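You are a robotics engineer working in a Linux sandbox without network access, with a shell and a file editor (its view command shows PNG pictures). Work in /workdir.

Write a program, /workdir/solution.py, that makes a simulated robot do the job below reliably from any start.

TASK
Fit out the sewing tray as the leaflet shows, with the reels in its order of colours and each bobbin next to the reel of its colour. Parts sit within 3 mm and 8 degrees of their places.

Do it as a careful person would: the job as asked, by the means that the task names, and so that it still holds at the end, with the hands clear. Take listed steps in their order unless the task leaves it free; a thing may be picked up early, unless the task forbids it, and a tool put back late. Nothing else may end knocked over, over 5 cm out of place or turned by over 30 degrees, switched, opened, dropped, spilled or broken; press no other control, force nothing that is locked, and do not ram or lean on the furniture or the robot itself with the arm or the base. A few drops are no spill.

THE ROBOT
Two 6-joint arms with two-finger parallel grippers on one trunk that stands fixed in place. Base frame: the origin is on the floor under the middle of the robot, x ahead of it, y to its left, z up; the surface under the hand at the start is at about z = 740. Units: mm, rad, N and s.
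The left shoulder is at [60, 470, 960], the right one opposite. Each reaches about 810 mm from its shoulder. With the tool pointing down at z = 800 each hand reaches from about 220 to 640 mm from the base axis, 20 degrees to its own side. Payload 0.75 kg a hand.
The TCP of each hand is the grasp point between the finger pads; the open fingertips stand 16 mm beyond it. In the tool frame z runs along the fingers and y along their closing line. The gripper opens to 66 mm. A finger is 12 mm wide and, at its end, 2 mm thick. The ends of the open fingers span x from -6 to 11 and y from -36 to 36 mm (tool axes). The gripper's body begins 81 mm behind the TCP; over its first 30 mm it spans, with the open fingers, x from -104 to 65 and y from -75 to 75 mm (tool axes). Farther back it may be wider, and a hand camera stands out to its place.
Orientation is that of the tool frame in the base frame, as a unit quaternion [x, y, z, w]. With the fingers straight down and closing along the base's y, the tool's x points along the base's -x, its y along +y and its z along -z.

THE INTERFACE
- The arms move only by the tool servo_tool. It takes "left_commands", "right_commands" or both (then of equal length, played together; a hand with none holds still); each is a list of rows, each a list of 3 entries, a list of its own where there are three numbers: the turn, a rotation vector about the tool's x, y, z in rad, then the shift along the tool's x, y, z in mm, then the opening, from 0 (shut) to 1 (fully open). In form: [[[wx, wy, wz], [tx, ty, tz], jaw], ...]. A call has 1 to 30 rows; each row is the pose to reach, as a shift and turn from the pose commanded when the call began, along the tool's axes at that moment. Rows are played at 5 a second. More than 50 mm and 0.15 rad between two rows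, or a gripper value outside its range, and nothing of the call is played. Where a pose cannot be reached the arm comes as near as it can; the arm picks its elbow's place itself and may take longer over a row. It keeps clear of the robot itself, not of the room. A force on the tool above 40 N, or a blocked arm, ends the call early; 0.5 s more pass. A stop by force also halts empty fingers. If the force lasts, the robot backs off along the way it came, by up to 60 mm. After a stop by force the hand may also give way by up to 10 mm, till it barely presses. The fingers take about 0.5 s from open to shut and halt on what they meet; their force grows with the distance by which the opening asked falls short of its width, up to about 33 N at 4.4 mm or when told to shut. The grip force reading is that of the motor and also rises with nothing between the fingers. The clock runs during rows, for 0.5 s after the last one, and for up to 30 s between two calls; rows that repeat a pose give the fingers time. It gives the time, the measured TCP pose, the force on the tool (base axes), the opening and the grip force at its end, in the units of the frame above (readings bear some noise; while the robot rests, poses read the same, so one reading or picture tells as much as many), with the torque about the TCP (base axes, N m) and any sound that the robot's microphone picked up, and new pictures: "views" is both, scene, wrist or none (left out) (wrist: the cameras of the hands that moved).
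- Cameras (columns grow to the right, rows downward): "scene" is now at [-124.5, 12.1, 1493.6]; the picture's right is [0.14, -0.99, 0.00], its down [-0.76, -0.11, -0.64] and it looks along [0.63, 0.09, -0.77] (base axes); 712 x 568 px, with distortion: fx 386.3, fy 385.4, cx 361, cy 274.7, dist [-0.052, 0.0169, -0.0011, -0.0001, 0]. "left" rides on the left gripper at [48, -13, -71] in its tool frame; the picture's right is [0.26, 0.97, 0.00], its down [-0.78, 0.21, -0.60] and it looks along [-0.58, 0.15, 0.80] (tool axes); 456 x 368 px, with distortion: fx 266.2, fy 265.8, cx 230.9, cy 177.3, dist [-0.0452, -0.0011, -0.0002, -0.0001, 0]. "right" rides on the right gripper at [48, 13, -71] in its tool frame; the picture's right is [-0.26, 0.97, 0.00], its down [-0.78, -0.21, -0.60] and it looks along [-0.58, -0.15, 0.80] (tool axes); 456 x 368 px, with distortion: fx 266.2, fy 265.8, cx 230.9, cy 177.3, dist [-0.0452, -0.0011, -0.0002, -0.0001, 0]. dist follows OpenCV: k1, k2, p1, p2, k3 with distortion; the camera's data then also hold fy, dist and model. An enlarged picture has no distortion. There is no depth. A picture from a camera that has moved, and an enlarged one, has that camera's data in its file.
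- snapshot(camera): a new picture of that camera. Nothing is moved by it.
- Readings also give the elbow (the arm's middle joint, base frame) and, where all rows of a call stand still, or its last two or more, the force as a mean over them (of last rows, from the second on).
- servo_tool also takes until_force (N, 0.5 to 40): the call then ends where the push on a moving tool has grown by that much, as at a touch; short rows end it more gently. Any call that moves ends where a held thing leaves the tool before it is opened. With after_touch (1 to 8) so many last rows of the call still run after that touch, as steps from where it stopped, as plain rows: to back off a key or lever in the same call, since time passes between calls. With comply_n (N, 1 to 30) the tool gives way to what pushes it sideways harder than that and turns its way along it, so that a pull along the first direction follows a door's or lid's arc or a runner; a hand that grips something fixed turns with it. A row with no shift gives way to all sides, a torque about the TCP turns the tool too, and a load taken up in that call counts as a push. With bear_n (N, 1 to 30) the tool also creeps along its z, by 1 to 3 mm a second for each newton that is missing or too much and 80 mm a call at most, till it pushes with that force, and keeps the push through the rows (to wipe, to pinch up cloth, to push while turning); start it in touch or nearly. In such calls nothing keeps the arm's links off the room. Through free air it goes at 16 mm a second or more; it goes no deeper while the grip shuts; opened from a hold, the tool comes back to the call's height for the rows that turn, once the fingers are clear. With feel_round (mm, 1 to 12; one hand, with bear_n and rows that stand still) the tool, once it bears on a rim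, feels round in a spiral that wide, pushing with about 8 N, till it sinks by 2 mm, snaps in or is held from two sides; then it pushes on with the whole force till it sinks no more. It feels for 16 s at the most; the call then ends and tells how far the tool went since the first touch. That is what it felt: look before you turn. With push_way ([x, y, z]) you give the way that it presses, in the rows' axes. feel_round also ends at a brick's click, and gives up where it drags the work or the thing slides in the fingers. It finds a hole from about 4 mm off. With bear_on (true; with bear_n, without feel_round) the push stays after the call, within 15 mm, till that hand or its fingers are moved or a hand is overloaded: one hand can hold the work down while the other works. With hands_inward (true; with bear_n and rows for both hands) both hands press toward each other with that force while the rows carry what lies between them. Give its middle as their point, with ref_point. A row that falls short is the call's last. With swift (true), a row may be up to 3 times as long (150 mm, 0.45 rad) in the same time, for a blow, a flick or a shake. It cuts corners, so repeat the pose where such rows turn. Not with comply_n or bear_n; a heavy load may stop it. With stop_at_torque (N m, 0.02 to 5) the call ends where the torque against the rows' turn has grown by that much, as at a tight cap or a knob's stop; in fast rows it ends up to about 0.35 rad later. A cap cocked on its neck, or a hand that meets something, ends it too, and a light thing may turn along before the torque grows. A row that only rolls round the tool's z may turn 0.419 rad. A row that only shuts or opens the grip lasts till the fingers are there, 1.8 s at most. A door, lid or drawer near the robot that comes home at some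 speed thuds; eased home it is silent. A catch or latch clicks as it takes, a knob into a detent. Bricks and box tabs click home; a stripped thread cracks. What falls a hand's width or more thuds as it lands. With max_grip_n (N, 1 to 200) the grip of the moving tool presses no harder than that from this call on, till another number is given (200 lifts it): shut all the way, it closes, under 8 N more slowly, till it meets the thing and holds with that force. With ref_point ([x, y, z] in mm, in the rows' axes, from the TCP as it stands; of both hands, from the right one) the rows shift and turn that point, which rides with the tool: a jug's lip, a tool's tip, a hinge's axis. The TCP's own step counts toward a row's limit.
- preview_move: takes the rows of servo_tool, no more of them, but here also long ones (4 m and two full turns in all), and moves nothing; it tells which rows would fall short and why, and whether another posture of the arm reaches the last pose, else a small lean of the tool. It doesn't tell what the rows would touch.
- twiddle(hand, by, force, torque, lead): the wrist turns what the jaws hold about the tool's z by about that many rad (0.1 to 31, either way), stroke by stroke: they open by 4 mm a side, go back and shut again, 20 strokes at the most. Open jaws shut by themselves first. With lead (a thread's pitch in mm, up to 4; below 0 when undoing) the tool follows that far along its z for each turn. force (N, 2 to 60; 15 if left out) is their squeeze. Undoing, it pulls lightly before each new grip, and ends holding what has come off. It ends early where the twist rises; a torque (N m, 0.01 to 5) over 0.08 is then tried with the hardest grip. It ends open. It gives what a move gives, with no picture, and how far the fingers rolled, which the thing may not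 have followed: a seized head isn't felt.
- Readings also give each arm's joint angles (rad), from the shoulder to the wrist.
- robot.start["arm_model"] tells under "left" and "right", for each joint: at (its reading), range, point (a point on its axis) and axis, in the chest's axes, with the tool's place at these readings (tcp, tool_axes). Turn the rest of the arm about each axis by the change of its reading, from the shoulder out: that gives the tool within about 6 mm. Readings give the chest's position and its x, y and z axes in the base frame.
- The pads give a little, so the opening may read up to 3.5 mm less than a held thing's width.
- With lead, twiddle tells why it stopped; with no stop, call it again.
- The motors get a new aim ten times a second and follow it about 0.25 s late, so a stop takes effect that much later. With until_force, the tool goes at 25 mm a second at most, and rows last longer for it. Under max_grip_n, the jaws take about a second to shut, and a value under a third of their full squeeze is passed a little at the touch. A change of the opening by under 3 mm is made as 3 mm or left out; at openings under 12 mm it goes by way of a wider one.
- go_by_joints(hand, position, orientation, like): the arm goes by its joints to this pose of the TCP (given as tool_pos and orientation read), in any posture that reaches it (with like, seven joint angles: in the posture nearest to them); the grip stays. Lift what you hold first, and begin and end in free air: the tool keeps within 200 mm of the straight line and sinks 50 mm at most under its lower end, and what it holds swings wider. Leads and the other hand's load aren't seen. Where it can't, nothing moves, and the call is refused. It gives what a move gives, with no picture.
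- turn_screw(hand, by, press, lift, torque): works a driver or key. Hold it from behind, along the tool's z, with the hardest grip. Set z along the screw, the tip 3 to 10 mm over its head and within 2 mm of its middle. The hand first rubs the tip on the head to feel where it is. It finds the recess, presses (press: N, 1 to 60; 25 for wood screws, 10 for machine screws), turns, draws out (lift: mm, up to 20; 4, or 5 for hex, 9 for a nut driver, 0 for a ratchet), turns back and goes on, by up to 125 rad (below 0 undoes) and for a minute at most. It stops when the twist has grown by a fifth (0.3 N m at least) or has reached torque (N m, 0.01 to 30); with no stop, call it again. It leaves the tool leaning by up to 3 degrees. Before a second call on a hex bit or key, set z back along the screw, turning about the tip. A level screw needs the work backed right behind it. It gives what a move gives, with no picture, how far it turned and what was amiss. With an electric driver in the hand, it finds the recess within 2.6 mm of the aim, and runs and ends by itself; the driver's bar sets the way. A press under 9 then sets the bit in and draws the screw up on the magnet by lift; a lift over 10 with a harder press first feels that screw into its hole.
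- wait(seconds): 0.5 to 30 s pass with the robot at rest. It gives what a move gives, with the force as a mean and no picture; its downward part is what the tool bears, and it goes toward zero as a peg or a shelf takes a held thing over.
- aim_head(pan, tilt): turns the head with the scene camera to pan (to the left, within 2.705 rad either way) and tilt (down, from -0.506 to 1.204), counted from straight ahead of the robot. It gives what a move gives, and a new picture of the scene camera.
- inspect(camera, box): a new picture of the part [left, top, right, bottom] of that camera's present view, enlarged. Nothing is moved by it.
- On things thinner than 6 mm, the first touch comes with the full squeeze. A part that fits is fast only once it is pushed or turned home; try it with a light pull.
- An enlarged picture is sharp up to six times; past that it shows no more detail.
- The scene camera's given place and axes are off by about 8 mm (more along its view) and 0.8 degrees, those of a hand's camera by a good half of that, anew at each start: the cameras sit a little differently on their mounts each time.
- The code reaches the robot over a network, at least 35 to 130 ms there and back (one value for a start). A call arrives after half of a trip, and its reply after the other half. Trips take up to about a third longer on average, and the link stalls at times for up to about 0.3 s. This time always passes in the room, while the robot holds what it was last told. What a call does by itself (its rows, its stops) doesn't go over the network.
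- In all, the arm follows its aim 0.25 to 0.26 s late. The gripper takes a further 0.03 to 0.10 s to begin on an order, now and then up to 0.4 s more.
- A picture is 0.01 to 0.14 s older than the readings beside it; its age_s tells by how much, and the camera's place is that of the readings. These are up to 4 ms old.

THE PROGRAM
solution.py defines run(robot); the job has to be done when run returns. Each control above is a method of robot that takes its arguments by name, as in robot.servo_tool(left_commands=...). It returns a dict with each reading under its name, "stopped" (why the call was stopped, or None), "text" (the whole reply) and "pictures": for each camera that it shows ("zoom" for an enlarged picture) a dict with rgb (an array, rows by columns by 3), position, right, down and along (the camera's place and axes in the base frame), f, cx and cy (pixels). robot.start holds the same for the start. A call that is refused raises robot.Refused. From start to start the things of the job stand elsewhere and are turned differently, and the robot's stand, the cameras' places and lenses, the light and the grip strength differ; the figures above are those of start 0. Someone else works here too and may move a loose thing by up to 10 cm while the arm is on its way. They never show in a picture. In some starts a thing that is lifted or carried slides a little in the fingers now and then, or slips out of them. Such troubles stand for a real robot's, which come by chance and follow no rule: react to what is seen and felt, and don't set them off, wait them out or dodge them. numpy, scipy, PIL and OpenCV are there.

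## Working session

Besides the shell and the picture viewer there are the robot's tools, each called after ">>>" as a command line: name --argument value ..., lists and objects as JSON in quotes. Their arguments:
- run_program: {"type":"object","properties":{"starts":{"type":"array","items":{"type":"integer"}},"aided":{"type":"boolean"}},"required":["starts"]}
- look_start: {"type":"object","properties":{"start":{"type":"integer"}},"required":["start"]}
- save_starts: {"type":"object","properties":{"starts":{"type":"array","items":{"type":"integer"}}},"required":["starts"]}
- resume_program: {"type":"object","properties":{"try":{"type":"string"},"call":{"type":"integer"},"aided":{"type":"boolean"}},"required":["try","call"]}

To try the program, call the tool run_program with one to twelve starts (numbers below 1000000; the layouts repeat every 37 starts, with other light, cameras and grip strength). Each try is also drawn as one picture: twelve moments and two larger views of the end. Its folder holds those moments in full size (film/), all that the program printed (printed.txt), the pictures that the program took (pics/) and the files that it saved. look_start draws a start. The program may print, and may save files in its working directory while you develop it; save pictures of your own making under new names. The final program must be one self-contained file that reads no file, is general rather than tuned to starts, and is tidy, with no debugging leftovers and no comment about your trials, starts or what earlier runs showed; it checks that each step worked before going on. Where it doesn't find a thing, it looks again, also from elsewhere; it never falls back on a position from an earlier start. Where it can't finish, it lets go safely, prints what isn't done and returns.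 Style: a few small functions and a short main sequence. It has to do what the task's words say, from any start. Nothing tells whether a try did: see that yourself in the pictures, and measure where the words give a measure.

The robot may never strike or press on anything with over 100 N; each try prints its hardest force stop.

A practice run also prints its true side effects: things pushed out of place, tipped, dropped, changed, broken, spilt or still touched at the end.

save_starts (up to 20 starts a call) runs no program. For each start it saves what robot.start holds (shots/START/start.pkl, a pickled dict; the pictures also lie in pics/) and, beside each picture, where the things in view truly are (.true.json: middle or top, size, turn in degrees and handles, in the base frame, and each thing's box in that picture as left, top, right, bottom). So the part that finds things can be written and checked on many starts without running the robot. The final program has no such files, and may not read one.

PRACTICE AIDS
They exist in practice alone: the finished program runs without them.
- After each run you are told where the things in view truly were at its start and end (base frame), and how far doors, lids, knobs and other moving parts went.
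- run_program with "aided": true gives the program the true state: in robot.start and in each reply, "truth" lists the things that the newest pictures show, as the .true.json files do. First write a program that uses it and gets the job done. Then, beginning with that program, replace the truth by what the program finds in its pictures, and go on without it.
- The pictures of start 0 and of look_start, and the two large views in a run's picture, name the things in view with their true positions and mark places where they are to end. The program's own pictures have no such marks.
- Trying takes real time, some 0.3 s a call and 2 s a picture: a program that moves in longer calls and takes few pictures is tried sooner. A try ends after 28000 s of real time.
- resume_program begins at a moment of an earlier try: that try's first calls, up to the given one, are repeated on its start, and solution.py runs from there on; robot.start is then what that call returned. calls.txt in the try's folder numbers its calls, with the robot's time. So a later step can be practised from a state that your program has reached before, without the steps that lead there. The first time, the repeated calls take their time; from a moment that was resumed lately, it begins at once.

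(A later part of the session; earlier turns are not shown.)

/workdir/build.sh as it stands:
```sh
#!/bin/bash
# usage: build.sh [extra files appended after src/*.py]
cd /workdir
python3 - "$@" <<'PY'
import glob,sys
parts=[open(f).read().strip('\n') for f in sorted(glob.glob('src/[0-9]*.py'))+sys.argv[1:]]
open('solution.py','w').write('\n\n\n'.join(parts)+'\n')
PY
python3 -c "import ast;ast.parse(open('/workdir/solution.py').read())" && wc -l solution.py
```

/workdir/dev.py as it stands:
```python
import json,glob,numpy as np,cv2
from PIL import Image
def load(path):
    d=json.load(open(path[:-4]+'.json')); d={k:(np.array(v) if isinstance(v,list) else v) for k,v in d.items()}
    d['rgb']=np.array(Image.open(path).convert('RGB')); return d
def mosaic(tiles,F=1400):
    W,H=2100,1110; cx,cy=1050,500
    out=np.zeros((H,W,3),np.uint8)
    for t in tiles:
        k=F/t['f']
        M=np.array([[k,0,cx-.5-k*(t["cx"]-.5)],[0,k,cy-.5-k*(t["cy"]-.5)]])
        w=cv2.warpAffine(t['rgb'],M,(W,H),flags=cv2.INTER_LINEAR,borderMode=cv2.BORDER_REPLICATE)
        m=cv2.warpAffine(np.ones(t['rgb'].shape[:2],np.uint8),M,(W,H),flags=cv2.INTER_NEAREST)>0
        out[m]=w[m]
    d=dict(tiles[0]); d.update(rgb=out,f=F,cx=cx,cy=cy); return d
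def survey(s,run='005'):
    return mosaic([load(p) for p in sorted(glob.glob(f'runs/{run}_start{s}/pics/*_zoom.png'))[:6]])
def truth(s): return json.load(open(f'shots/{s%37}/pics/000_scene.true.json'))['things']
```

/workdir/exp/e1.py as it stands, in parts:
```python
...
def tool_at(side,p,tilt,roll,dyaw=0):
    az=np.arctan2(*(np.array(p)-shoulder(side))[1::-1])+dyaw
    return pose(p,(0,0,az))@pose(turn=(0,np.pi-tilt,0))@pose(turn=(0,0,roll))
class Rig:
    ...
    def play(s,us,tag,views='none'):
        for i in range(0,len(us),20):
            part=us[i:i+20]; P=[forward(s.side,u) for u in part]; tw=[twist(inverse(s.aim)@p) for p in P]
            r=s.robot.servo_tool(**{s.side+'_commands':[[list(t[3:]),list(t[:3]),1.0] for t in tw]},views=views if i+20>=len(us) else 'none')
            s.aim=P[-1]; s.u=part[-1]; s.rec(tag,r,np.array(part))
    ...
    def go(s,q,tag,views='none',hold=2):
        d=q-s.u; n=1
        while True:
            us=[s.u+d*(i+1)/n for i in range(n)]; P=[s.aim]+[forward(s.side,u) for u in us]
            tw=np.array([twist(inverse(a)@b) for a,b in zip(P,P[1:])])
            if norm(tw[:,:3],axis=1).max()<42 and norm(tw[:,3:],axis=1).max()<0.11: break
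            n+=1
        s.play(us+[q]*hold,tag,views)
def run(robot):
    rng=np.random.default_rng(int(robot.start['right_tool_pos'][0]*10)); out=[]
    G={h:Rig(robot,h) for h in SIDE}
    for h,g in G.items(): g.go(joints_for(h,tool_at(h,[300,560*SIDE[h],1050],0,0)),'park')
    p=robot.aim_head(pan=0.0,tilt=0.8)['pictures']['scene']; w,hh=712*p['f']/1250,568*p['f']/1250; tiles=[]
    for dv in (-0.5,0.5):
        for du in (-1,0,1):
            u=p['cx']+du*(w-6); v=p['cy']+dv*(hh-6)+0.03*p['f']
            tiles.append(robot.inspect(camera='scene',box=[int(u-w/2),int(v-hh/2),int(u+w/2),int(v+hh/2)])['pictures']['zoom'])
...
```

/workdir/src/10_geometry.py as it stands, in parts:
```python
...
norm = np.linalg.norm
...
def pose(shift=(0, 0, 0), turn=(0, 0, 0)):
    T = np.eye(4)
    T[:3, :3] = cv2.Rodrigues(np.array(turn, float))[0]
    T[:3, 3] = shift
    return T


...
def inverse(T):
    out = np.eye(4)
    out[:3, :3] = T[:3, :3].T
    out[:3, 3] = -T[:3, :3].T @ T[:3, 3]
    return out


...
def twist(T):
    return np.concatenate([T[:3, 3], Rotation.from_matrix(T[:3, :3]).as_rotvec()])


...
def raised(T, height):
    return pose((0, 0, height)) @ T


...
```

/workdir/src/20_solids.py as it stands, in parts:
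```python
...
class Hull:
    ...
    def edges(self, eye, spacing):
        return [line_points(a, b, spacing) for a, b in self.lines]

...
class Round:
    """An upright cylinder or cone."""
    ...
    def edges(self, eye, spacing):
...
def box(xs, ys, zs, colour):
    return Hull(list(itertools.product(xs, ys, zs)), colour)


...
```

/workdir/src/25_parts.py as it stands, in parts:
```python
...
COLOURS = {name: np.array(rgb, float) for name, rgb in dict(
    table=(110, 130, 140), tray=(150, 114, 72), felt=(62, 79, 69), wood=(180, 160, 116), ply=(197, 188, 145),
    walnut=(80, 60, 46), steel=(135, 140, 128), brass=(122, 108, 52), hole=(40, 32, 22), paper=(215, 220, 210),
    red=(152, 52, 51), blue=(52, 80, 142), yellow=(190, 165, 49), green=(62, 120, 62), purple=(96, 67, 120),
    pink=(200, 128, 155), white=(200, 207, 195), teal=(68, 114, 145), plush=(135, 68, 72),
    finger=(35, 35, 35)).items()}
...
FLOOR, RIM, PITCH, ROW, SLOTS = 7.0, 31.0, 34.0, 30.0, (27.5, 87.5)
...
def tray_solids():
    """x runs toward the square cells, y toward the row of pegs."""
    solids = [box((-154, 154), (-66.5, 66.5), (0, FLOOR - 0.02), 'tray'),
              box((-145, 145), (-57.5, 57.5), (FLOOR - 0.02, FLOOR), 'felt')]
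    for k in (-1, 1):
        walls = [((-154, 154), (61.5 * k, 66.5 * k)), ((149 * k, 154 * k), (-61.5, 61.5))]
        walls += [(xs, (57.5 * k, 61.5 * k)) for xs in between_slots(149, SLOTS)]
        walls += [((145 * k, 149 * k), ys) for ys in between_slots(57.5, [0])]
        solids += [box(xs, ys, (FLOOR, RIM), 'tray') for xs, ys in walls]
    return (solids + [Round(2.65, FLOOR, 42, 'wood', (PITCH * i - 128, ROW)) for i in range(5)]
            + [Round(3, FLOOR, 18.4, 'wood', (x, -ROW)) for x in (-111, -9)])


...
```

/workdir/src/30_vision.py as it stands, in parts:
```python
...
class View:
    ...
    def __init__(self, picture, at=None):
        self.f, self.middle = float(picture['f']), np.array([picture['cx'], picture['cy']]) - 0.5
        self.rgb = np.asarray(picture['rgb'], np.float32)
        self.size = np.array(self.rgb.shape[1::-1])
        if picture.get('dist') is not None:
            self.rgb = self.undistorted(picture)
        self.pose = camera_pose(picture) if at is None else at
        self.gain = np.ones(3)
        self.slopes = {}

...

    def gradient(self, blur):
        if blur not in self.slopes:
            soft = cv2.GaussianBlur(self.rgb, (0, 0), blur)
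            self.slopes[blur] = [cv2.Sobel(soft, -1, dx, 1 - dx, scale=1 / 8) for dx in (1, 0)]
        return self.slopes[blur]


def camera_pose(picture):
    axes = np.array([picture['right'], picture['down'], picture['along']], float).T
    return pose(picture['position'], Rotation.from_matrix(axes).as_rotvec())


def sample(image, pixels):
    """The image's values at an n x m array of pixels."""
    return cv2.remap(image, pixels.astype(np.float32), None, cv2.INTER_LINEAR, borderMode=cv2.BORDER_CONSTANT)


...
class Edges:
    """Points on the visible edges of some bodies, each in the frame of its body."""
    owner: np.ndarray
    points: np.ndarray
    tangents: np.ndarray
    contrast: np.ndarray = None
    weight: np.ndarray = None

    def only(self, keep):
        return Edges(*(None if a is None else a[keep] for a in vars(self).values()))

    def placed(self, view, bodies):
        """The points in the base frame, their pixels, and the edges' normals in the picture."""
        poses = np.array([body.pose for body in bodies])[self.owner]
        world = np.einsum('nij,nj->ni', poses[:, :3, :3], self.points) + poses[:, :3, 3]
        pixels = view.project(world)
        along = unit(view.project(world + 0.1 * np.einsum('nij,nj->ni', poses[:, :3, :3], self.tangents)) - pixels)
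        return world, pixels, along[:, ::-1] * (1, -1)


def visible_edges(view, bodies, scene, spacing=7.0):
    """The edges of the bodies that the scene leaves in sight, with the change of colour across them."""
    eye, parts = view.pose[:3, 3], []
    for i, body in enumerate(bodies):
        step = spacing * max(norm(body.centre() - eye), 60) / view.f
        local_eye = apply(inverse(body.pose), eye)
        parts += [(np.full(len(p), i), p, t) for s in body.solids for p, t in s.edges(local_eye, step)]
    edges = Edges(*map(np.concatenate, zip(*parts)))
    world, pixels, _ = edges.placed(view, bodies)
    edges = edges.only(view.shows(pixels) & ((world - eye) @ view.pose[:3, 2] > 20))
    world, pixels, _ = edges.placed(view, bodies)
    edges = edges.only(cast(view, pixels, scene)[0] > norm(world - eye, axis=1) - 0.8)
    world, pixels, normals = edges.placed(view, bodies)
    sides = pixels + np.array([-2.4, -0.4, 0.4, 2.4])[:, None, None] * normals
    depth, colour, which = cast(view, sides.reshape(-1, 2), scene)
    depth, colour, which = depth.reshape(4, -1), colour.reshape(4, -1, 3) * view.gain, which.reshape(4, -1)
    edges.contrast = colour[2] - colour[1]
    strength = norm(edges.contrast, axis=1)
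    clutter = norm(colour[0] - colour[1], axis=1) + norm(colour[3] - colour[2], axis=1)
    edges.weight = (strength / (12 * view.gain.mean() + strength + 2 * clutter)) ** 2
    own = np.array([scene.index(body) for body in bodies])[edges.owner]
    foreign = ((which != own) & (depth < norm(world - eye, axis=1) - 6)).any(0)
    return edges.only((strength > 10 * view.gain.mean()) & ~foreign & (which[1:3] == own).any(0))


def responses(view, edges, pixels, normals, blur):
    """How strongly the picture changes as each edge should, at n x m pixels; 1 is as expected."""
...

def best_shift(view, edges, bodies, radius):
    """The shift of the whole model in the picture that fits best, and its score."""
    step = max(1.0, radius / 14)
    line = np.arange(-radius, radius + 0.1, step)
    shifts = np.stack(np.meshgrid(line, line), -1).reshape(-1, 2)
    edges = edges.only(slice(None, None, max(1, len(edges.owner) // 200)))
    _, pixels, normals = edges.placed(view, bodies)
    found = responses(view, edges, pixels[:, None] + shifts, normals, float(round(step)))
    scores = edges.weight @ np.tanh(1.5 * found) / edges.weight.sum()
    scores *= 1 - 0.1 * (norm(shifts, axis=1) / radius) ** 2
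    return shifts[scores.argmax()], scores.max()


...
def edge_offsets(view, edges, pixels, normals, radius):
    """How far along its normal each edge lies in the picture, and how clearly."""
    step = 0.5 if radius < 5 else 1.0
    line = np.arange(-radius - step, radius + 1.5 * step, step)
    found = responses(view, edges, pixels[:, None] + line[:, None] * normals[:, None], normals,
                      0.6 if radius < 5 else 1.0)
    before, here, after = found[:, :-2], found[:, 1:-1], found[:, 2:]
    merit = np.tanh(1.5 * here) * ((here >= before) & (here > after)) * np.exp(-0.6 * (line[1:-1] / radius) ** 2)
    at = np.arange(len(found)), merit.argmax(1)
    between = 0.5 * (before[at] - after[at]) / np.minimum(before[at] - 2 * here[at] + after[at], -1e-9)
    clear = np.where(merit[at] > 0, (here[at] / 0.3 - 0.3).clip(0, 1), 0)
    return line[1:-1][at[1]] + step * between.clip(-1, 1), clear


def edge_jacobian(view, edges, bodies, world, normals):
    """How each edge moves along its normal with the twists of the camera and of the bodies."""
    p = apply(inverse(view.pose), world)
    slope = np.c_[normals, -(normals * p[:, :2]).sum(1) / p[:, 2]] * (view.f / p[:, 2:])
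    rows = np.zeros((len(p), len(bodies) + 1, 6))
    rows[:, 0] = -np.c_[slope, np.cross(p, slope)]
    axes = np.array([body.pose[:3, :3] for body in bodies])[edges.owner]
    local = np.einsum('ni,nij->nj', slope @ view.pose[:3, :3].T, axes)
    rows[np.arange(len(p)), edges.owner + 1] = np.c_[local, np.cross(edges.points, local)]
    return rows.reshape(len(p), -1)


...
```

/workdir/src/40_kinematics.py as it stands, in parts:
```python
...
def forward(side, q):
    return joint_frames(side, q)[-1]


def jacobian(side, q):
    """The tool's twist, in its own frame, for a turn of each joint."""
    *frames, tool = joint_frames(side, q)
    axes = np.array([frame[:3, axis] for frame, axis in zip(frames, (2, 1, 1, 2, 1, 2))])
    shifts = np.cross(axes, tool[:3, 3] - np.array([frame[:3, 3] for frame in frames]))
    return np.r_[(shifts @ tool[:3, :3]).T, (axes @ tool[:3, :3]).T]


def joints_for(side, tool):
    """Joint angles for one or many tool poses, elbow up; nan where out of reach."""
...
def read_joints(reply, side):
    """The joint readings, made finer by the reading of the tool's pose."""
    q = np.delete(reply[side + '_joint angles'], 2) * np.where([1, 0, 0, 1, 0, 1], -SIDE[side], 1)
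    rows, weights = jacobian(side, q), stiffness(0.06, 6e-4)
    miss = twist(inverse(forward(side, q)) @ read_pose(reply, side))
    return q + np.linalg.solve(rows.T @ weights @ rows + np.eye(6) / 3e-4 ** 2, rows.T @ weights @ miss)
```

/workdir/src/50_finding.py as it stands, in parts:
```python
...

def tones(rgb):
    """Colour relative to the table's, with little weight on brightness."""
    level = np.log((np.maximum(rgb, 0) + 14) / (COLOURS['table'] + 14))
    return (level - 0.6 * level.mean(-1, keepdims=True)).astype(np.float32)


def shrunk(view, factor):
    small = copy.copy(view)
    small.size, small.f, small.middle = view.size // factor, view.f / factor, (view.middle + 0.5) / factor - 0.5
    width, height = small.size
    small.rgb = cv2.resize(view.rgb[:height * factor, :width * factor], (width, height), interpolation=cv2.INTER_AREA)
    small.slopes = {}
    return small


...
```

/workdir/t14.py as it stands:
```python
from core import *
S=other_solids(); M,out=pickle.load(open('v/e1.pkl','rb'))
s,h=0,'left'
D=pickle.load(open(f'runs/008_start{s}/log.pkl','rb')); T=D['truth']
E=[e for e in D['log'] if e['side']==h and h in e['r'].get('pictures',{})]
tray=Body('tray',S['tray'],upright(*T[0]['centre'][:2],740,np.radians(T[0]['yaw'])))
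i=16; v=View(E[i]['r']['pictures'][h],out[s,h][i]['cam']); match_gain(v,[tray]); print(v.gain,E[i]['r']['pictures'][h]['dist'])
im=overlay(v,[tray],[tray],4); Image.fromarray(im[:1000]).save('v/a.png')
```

View /workdir/v/a.png

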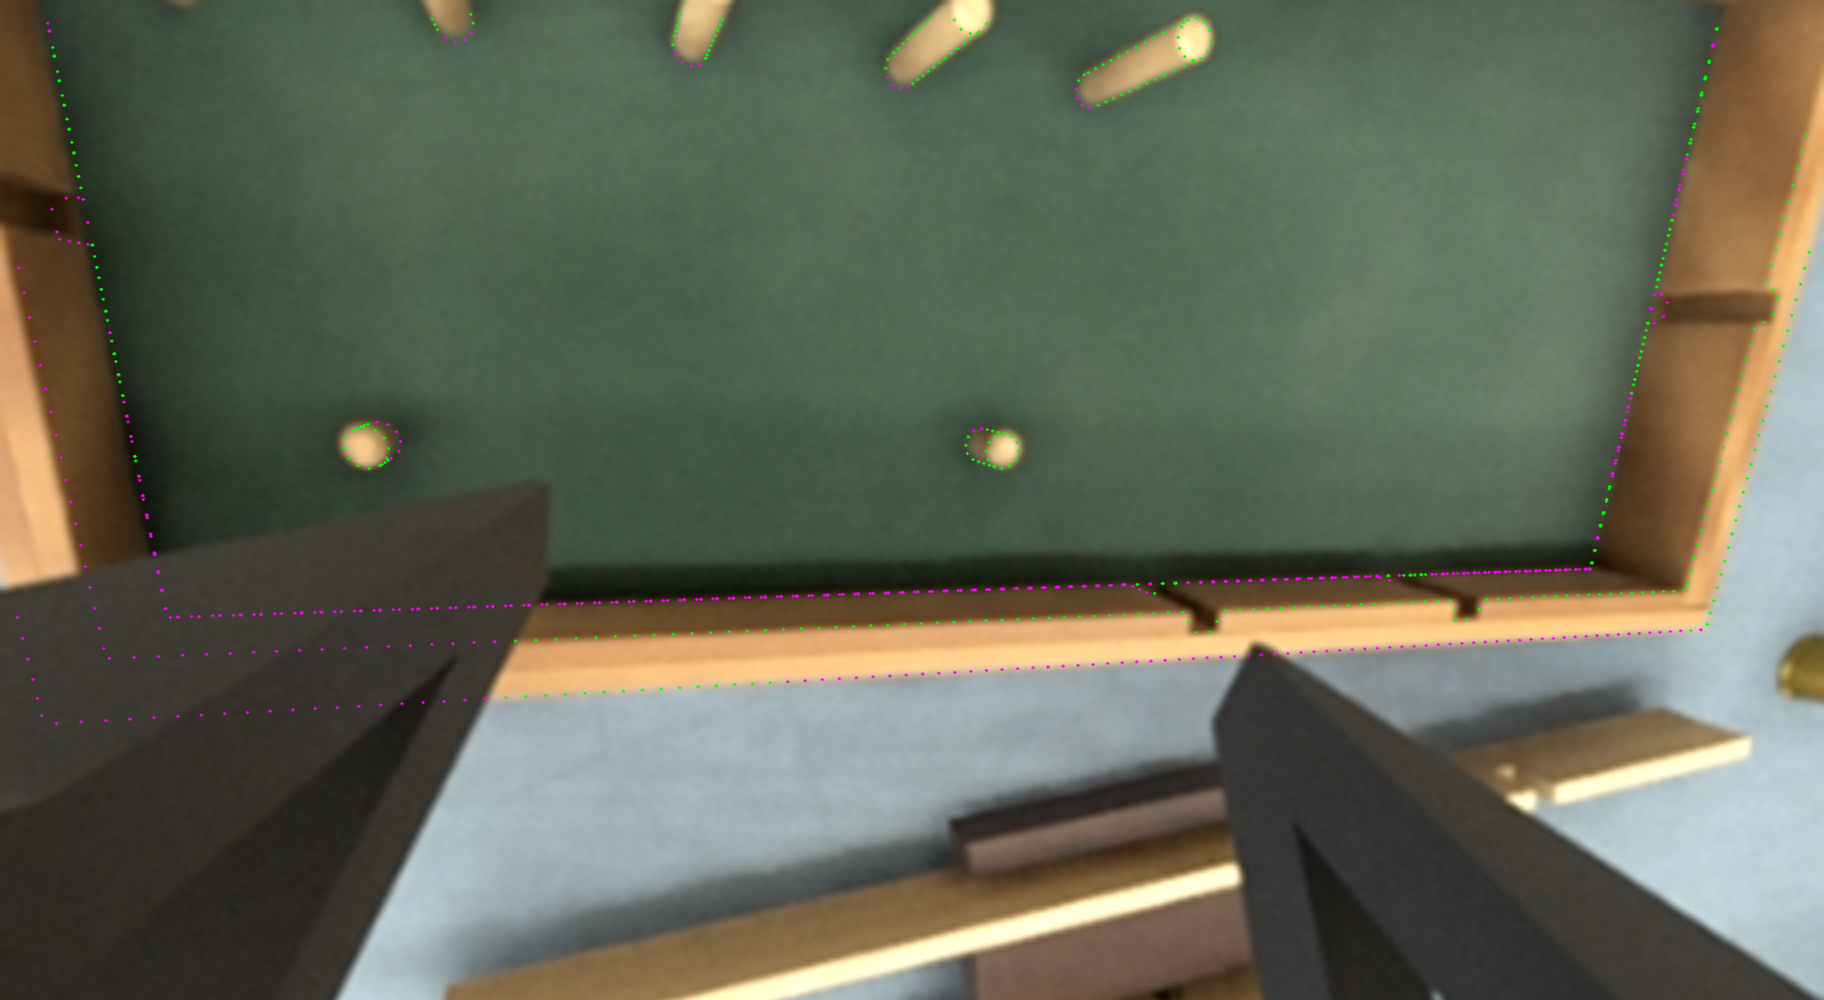

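```bash
cd /workdir && python3 - <<'EOF'
s=open('src/30_vision.py').read()
def rep(a,b,new):
    global s
    i=s.index(a); j=s.index(b,i); s=s[:i]+new+s[j:]
rep('    def gradient(self, blur)','def camera_pose','''    def softened(self, blur):
        """The blurred picture and its tones."""
        key = blur, *self.gain
        if key not in self.kept:
            soft = cv2.GaussianBlur(self.rgb, (0, 0), blur)
            self.kept[key] = soft, tones(soft / self.gain.astype(np.float32))
        return self.kept[key]

    def expects(self, colours):
        """The tones that these colours have in the picture."""
        return tones(np.minimum(colours, 255 / self.gain))


def tones(rgb):
    """Colour relative to the table's, with little weight on brightness."""
    level = np.log((np.maximum(rgb, 0) + 14) / (COLOURS['table'] + 14).astype(np.float32))
    return (level - 0.2 * (level[..., :1] + level[..., 1:2] + level[..., 2:])).astype(np.float32)


''')
s=s.replace('self.slopes = {}','self.kept = {}')
s=s.replace("    contrast: np.ndarray = None\n","    change: np.ndarray = None\n    tone: np.ndarray = None\n")
rep('    depth, colour, which = depth.reshape(4','def best_shift','''    depth, tone, which = depth.reshape(4, -1), view.expects(colour).reshape(4, -1, 3), which.reshape(4, -1)
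    edges.change, edges.tone = tone[2] - tone[1], (tone[2] + tone[1]) / 2
    strength = norm(edges.change, axis=1)
    clutter = norm(tone[0] - tone[1], axis=1) + norm(tone[3] - tone[2], axis=1)
    edges.weight = (strength / (0.12 + strength + 2 * clutter)) ** 2
    own = np.array([scene.index(body) for body in bodies])[edges.owner]
    foreign = ((which != own) & (depth < norm(world - eye, axis=1) - 6)).any(0)
    return edges.only((strength > 0.1) & ~foreign & (which[1:3] == own).any(0))


def dot(a, b):
    return np.einsum('...i,...i->...', a, b)


def likeness(view, edges, pixels, normals, blur):
    """How well the colours on both sides of n x m pixels agree with those of each edge, from 0 to 1."""
    before, after = (sample(view.softened(blur)[1], pixels + k * (0.8 + blur) * normals[:, None]) for k in (-1, 1))
    change, expected, tone = after - before, edges.change[:, None], edges.tone[:, None]
    along, off = np.maximum(dot(change, expected), 0), (before + after) / 2 - tone
    size, slack = dot(expected, expected), 0.15 + 0.3 * dot(tone, tone)
    return along ** 2 / (size * dot(change, change) + 1e-9) * np.tanh(4 * along / size) / (1 + (dot(off, off) / slack) ** 2)


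''')
s=s.replace('''    found = responses(view, edges, pixels[:, None] + shifts, normals, float(round(step)))
    scores = edges.weight @ np.tanh(1.5 * found) / edges.weight.sum()
''','''    found = likeness(view, edges, pixels[:, None] + shifts, normals, round(0.8 * step))
    scores = edges.weight @ found / edges.weight.sum()
''')
rep('    step = 0.5 if radius < 5','def edge_jacobian','''    line = np.arange(-np.ceil(radius) - 1.5, np.ceil(radius) + 2)
    across = pixels[:, None] + line[:, None] * normals[:, None]
    slope = norm(np.diff(sample(view.softened(0.7)[0], across), axis=1), axis=2)
    before, here, after = slope[:, :-2], slope[:, 1:-1], slope[:, 2:]
    places = line[1:-2] + 0.5
    clear = likeness(view, edges, pixels[:, None] + places[:, None] * normals[:, None], normals, 0.7)
    clear *= (here >= before) & (here > after)
    at = np.arange(len(slope)), (clear * here ** 0.3 * np.exp(-0.6 * (places / radius) ** 2)).argmax(1)
    between = 0.5 * (before[at] - after[at]) / np.minimum(before[at] - 2 * here[at] + after[at], -1e-9)
    return places[at[1]] + between.clip(-1, 1), (3 * clear[at] - 0.3).clip(0, 1)


''')
open('src/30_vision.py','w').write(s)
s=open('src/50_finding.py').read()
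rep('def tones','def shrunk','')
s=s.replace('small.slopes','small.kept')
open('src/50_finding.py','w').write(s)
s=open('src/25_parts.py').read()
rep('    for k in (-1, 1):\n        walls','    return (solids + [Round(2.65','''    for k in (-1, 1):
        walls = ((-154, 154), (57.5 * k, 66.5 * k)), ((145 * k, 154 * k), (-57.5, 57.5))
        slots = [((x - 3, x + 3), (57.48 * k, 61.5 * k)) for x in SLOTS] + [((144.98 * k, 149 * k), (-3, 3))]
        solids += [box(xs, ys, (FLOOR, RIM - 0.04), 'tray') for xs, ys in walls]
        solids += [box(xs, ys, (FLOOR, RIM - 0.02), 'walnut') for xs, ys in slots]
''')
open('src/25_parts.py','w').write(s)
EOF
time python3 t13.py | tail -4; python3 t14.py
```

```text
0 left [0.64 0.92 0.92 0.84 0.69 0.73 0.82 0.87 0.69 0.82 0.72 0.9  0.73 0.72 0.7  0.74 0.65 0.65 0.58 0.59 0.54 0.54 0.51 0.5  0.48 0.53 0.55 0.53 0.52 0.53 0.55 0.56 0.57 0.49 0.5 ]
0 right [0.8  0.83 0.46 0.87 0.71 0.67 0.96 0.92 0.67 0.84 0.76 0.4  0.69 0.65 0.84 0.67 0.67 0.65 0.66 0.66 0.65 0.69 0.62 0.61 0.6  0.61 0.6  0.61 0.6  0.62 0.62 0.63 0.65 0.66 0.64]
3 left [0.95 0.87 0.71 0.97 0.63 0.88 0.91 0.85 0.86 0.9  0.77 0.9  0.97 0.87 0.84 0.57]
3 right [0.9  0.69 0.88 0.95 0.92 0.8  0.42 0.82 0.88 0.53 0.78 0.94 0.9  0.69 0.83 0.72 0.8  0.82 0.82 0.81 0.78 0.8  0.78 0.81 0.83 0.81 0.82 0.81 0.81 0.76 0.79 0.79 0.79 0.79 0.77]
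[0.96 0.92 0.83] [-0.05 -0.   -0.   -0.    0.  ]
real	0m58.972s
user	0m56.431s
sys	0m3.205s
```

View /workdir/v/a.png

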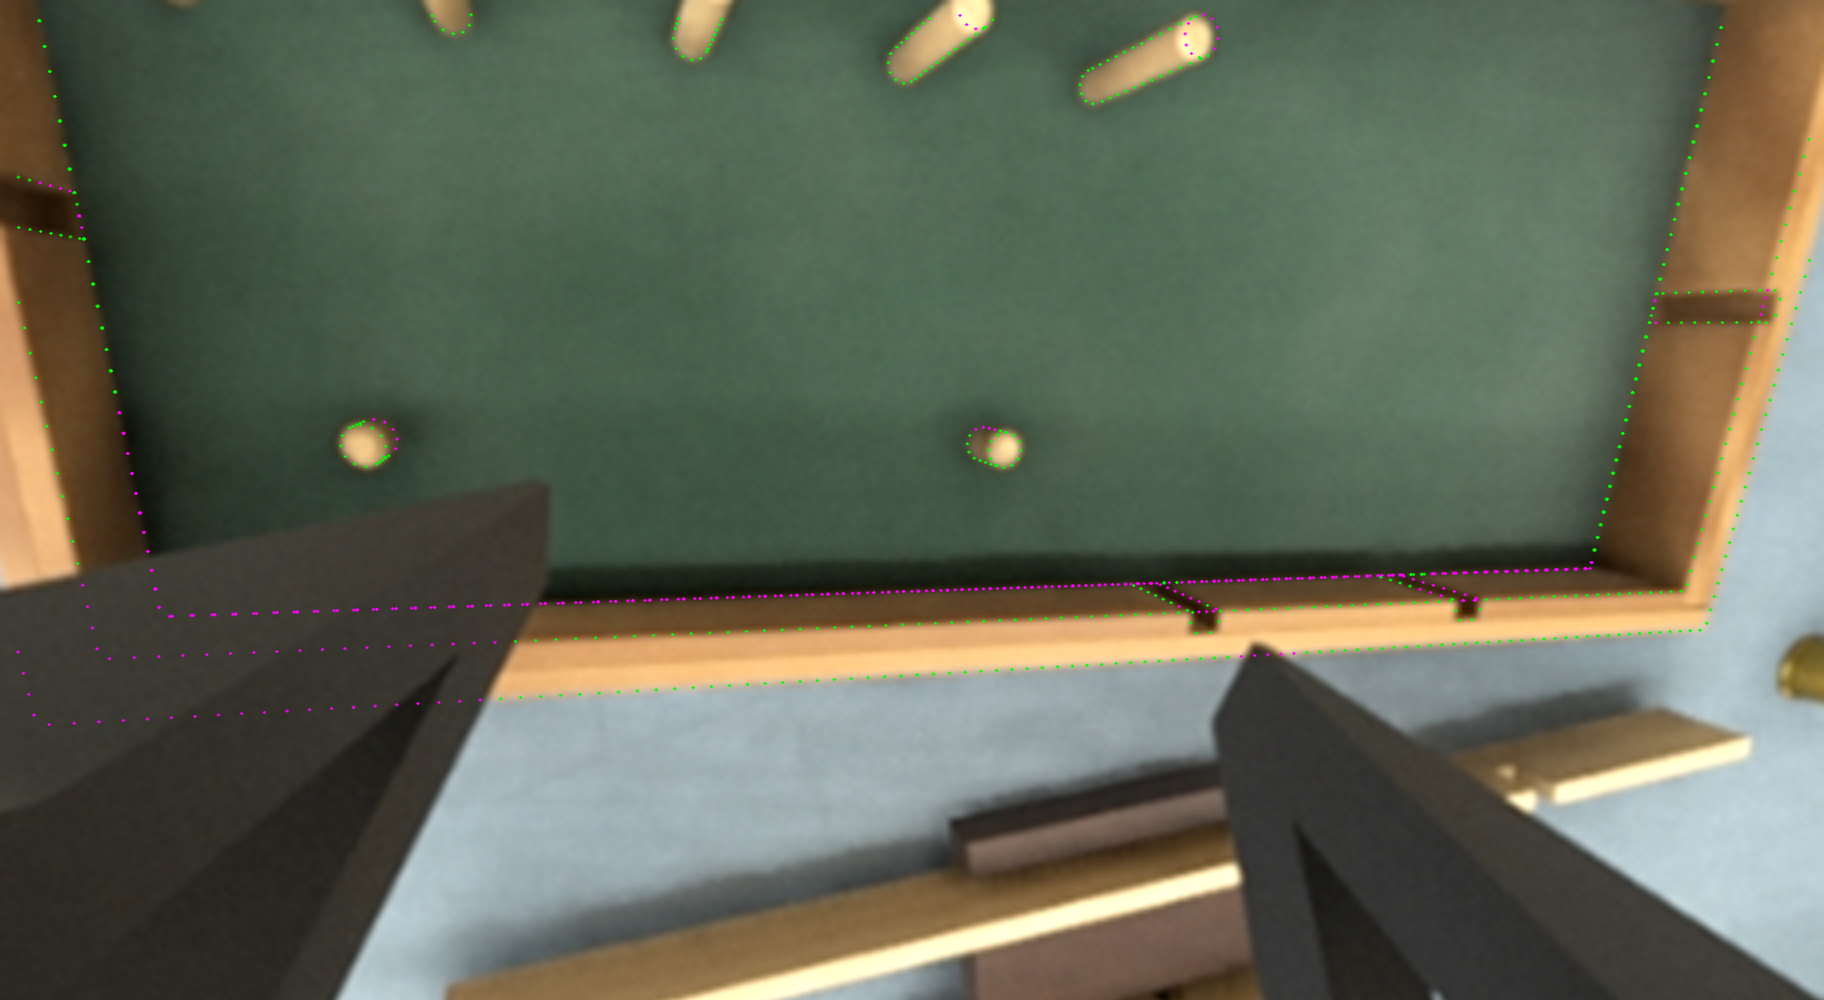

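```bash
cd /workdir && cat > t15.py <<'EOF'
from core import *
M,out=pickle.load(open('v/e1.pkl','rb'))
for key in ((0,'left'),(0,'right'),(3,'right')):
    h=key[1]; R=[x for x in out[key] if x['tag']=='step']
    E=[];Ec=[];Er=[]
    for x in R:
        true=x['cam']@inverse(M[h]); J=jacobian(h,x['q'])
        E.append(twist(inverse(forward(h,x['q']))@true)); Er.append(x['q']-x['u'])
    E=np.array(E); Er=np.array(Er); D=np.linalg.solve(J,(E-E.mean(0)).T).T
    print(key,'tool twist std',E.std(0)*[1,1,1,1e3,1e3,1e3],'joint std',D.std(0)*1e3,' q-u std',Er.std(0)*1e3)
    print('  sigma from fit',np.sqrt(np.diag(np.linalg.inv(R[0]['info'])))*[1,1,1,1e3,1e3,1e3])
    print('  corr(true-read, q-u)',[round(np.corrcoef(D[:,j],Er[:,j])[0,1],2) for j in range(6)])
    dq=np.diff([x['q'] for x in R],axis=0); print('  slope d(true-read)/dq',[round(np.polyfit(dq[:,j],np.diff(D[:,j]),1)[0],2) for j in range(6)])
    if key==(0,'left'): print(np.c_[D*1e3,Er*1e3].round(1))
EOF
python3 t15.py
```

```text
(0, 'left') tool twist std [0.33 0.2  0.15 0.84 3.21 1.44] joint std [1.32 1.1  3.54 4.86 5.32 4.34]  q-u std [ 2.19 12.34  5.74  3.75  3.72  5.01]
  sigma from fit [0.54 0.69 0.35 3.83 1.9  1.45]
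  corr(true-read, q-u) [np.float64(0.15), np.float64(-0.07), np.float64(0.0), np.float64(0.07), np.float64(0.09), np.float64(0.18)]
  slope d(true-read)/dq [np.float64(-0.28), np.float64(0.06), np.float64(-0.38), np.float64(-0.14), np.float64(0.1), np.float64(0.12)]
[[  0.9  -0.9   3.4  -3.   -5.3   2.8  -0.2  32.7   7.5  -3.9  -0.1   8.1]
 [ -0.   -0.5   2.   -1.2  -2.4   1.1   3.4  35.1  12.8  -2.3   1.    6.6]
 [  0.4  -0.5   2.5  -0.7  -4.1  -0.5   0.1  12.8   5.1   3.3   2.3   6.1]
 [ -1.   -0.6   3.1   4.7  -5.   -4.4  -0.7   7.5  12.   -2.2   4.1   5. ]
 [ -0.5  -0.7   2.4   2.9  -3.   -2.8   3.3  11.4   1.6   3.7  -7.1  -4.8]
 [ -1.   -0.8   1.4   2.9  -1.3  -1.7   1.7   5.8  -3.3   5.    0.9  -3.9]
 [  0.4   1.5  -4.2  -2.1   6.    2.9  -0.   16.3  10.7   4.    1.9  -2.3]
 [  3.    2.3  -9.3 -12.6  13.9  11.9   3.    3.    7.4   2.1   5.9   1.1]
 [ -2.8  -1.4   4.3   9.4  -6.9  -7.9   0.6  21.9  12.1   2.9   5.5  -0.8]
 [ -0.9  -1.1   3.    2.6  -4.   -2.4   0.8  26.3  -4.8   9.7   6.3  -9.7]
 [ -0.7  -0.2   0.3   1.   -0.7  -1.1   3.8   9.2  -3.7   0.6   4.4   2.7]
 [ -1.7  -0.8   2.5   4.9  -4.3  -4.4   1.7  33.4  -2.3  -2.1  -1.4   3.1]
 [  0.4   0.7  -1.4  -2.5   1.8   2.7  -0.5  33.4   7.    4.4   5.9  -1.7]
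 [  0.5   0.8  -2.1  -1.    2.3   0.1  -3.1  25.7   5.1   7.9   3.8  -6.7]
 [  1.4   0.7  -2.7  -1.7   4.9   0.6   0.3  17.8   6.8   7.8  -0.1  -6.6]
 [  0.1   0.6  -0.1   1.5  -0.5  -0.5  -2.4  30.3   2.5   1.9  -5.4   0.5]
 [  2.1   2.1  -5.8  -8.2   9.    6.6   4.3  40.5  -3.1  -0.1  -1.5   3.7]
 [ -0.6  -1.    0.6   3.   -0.5  -3.   -2.8  44.6   7.9   6.1  -1.1  -4.5]]
(0, 'right') tool twist std [0.16 0.19 0.22 1.29 1.08 1.01] joint std [0.64 1.11 2.43 2.15 2.25 1.25]  q-u std [ 2.53 14.52  5.91  2.37  1.73  3.2 ]
  sigma from fit [0.98 0.64 0.48 2.91 5.24 1.59]
  corr(true-read, q-u) [np.float64(-0.22), np.float64(0.03), np.float64(0.56), np.float64(-0.27), np.float64(0.51), np.float64(0.18)]
  slope d(true-read)/dq [np.float64(0.03), np.float64(-0.01), np.float64(0.07), np.float64(-0.01), np.float64(-0.04), np.float64(0.04)]
(3, 'right') tool twist std [0.34 0.28 0.3  1.79 1.25 2.18] joint std [0.59 0.78 1.58 2.63 2.06 2.34]  q-u std [ 2.46 11.05  6.62  3.98  6.04  2.79]
  sigma from fit [0.88 0.67 0.47 3.38 4.51 1.81]
  corr(true-read, q-u) [np.float64(0.08), np.float64(0.02), np.float64(-0.55), np.float64(0.22), np.float64(0.01), np.float64(-0.01)]
  slope d(true-read)/dq [np.float64(-0.14), np.float64(-0.12), np.float64(0.08), np.float64(-0.01), np.float64(-0.11), np.float64(-0.1)]
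```

```bash
cd /workdir && cat > t16.py <<'EOF'
from core import *
for s,h in ((0,'left'),(0,'right'),(3,'right')):
    D=pickle.load(open(f'runs/008_start{s}/log.pkl','rb')); L=D['log']
    E=[e for e in L if e['side']==h and e['tag'] in('step','joints')]
    Q=np.array([read_joints(e['r'],h) for e in E]); U=np.array([e['us'][-1] for e in E])
    J=jacobian(h,Q[0]); R=forward(h,Q[0])[:3,:3]; Rz=pose(turn=(0,0,-Q[0,0]))[:3,:3]@R; Jb=np.kron(np.eye(2),Rz)@J
    dU=np.diff(U,axis=0)*1e3; Er=(Q-U)[1:]*1e3
    print(s,h,Q[0])
    for j in (0,3,4,5):
        A=np.c_[dU,np.ones(len(dU))]; x=np.linalg.lstsq(A,Er[:,j],rcond=None)[0]; print(' joint',j,x,'std',Er[:,j].std().round(1),'->',(Er[:,j]-A@x).std().round(1))
    W=Er[:,[0,3,5]]-Er[:,[0,3,5]].mean(0); C=W@Jb[:,[0,3,5]].T; print(' cart std (tang, rot radial, rot z)',C.std(0)[[1,3,5]]*[1e-3,1,1]); print(np.corrcoef(W.T).round(2))
EOF
python3 t16.py
```

```text
0 left [-0.71  0.37  1.84  0.01  0.5   2.7 ]
 joint 0 [-0.36 -0.02  0.03  0.01  0.02 -0.04  0.65] std 1.9 -> 1.3
 joint 3 [-0.16 -0.02 -0.04 -0.29 -0.01  0.13  0.62] std 4.4 -> 3.8
 joint 4 [ 0.05 -0.02  0.05 -0.14 -0.12 -0.21  0.55] std 3.8 -> 3.3
 joint 5 [ 0.35 -0.    0.04  0.14 -0.1  -0.17  1.26] std 5.2 -> 4.7
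 cart std (tang, rot radial, rot z) [0.99 2.06 3.38]
[[ 1.   -0.1   0.08]
 [-0.1   1.   -0.85]
 [ 0.08 -0.85  1.  ]]
0 right [0.95 0.83 1.   0.   0.87 2.7 ]
 joint 0 [-0.43 -0.   -0.    0.03  0.01  0.06 -0.1 ] std 2.4 -> 1.4
 joint 3 [ 0.17 -0.02 -0.01 -0.17 -0.09 -0.12  0.32] std 2.9 -> 2.4
 joint 4 [ 0.   -0.    0.    0.09 -0.23  0.02  2.14] std 2.5 -> 2.1
 joint 5 [ 0.02 -0.03 -0.04 -0.01  0.05 -0.19 -0.36] std 3.2 -> 3.0
 cart std (tang, rot radial, rot z) [1.36 2.68 3.63]
[[ 1.   -0.48  0.13]
 [-0.48  1.   -0.33]
 [ 0.13 -0.33  1.  ]]
3 right [0.63 0.7  1.24 0.   0.75 2.7 ]
 joint 0 [-0.4   0.01  0.02 -0.01 -0.11  0.05 -0.9 ] std 2.3 -> 1.7
 joint 3 [-0.17 -0.03 -0.05 -0.24  0.22 -0.22  1.61] std 4.0 -> 3.0
 joint 4 [ 0.15 -0.08 -0.06  0.13 -0.06  0.08  1.44] std 4.7 -> 3.8
 joint 5 [ 0.12  0.05  0.07 -0.01 -0.24 -0.07 -2.09] std 3.6 -> 2.8
 cart std (tang, rot radial, rot z) [1.28 3.12 3.19]
[[ 1.   -0.44  0.38]
 [-0.44  1.   -0.55]
 [ 0.38 -0.55  1.  ]]
```

```bash
cd /workdir && python3 - <<'EOF'
s=open('exp/e1.py').read(); s=s[:s.index('def run(robot)')]
open('exp/rig.py','w').write(s)
EOF
cat > exp/e2.py <<'EOF'
def run(robot):
    h='left'; g=Rig(robot,h); T=tool_at(h,[520,150,880],0.45,2.7)
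    g.go(joints_for(h,raised(T,50)),'up'); g.go(joints_for(h,T),'base',hold=5)
    u=g.u.copy(); u[1]=g.q[1]-0.014; u[2]=g.q[2]-0.003; g.play([u]*3,'relax')
    for k in range(5): g.play([u],'same')
    for name,j,d in (('waist',0,0.0005),('roll',5,0.001),('pitch',4,0.001),('elbow',2,0.002),('shoulder',1,0.004)):
        for sgn in [1]*8+[-1]*14+[1]*6:
            u=u+np.eye(6)[j]*d*sgn; g.play([u],name)
    for k in range(12):
        u=u+np.eye(6)[1]*0.01*(-1)**k; g.play([u]*2,'flip')
    pickle.dump(dict(log=g.log),open('log.pkl','wb'))
EOF
./build.sh exp/rig.py exp/e2.py
```

```text
746 solution.py
```

>>> run_program --starts '[0]'

```text
start 0: the program ran to its end; ended at 141 s after 161 calls; force stops 0; side effects: none; picture: runs/009_start0/film.png
truly, at the start (base frame, mm): sewing tray middle [480.0, 100.0, 761.0], turned -91.0 degrees; long divider middle [364.0, 67.0, 757.0], turned -84.0 degrees; short divider middle [284.0, 59.0, 757.0], turned -84.0 degrees; short divider middle [324.0, 63.0, 757.0], turned -84.0 degrees; bobbin rail middle [346.0, 525.0, 761.0], turned -167.0 degrees; cotton reel middle [410.0, 390.0, 761.0], turned 17.0 degrees; wound bobbin middle [308.0, 262.0, 746.0], turned 93.0 degrees; cotton reel middle [620.0, 275.0, 761.0], turned -129.0 degrees; wound bobbin middle [587.0, 490.0, 746.0], turned -151.0 degrees; cotton reel middle [538.0, 439.0, 761.0], turned 149.0 degrees; wound bobbin middle [555.0, 307.0, 746.0], turned -76.0 degrees; cotton reel middle [616.0, 222.0, 761.0], turned -99.0 degrees; wound bobbin middle [376.0, 294.0, 746.0], turned 25.0 degrees; cotton reel middle [520.0, 359.0, 761.0], turned 148.0 degrees; wound bobbin middle [269.0, 333.0, 746.0], turned 115.0 degrees; pincushion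 middle [300.0, -249.0, 765.0], turned 45.0 degrees
truly, at the end (base frame, mm): sewing tray middle [480.0, 100.0, 761.0], turned -91.0 degrees; long divider middle [364.0, 67.0, 757.0], turned -84.0 degrees; short divider middle [284.0, 59.0, 757.0], turned -84.0 degrees; short divider middle [324.0, 63.0, 757.0], turned -84.0 degrees; bobbin rail middle [346.0, 525.0, 761.0], turned -167.0 degrees; cotton reel middle [410.0, 390.0, 761.0], turned 17.0 degrees; wound bobbin middle [308.0, 262.0, 746.0], turned 93.0 degrees; cotton reel middle [620.0, 275.0, 761.0], turned -129.0 degrees; wound bobbin middle [587.0, 490.0, 746.0], turned -151.0 degrees; cotton reel middle [538.0, 439.0, 761.0], turned 149.0 degrees; wound bobbin middle [555.0, 307.0, 746.0], turned -76.0 degrees; cotton reel middle [616.0, 222.0, 761.0], turned -99.0 degrees; wound bobbin middle [376.0, 294.0, 746.0], turned 25.0 degrees; cotton reel middle [520.0, 359.0, 761.0], turned 148.0 degrees; wound bobbin middle [269.0, 333.0, 746.0], turned 115.0 degrees; pincushion middle [300.0, -249.0, 765.0], turned 45.0 degrees
```

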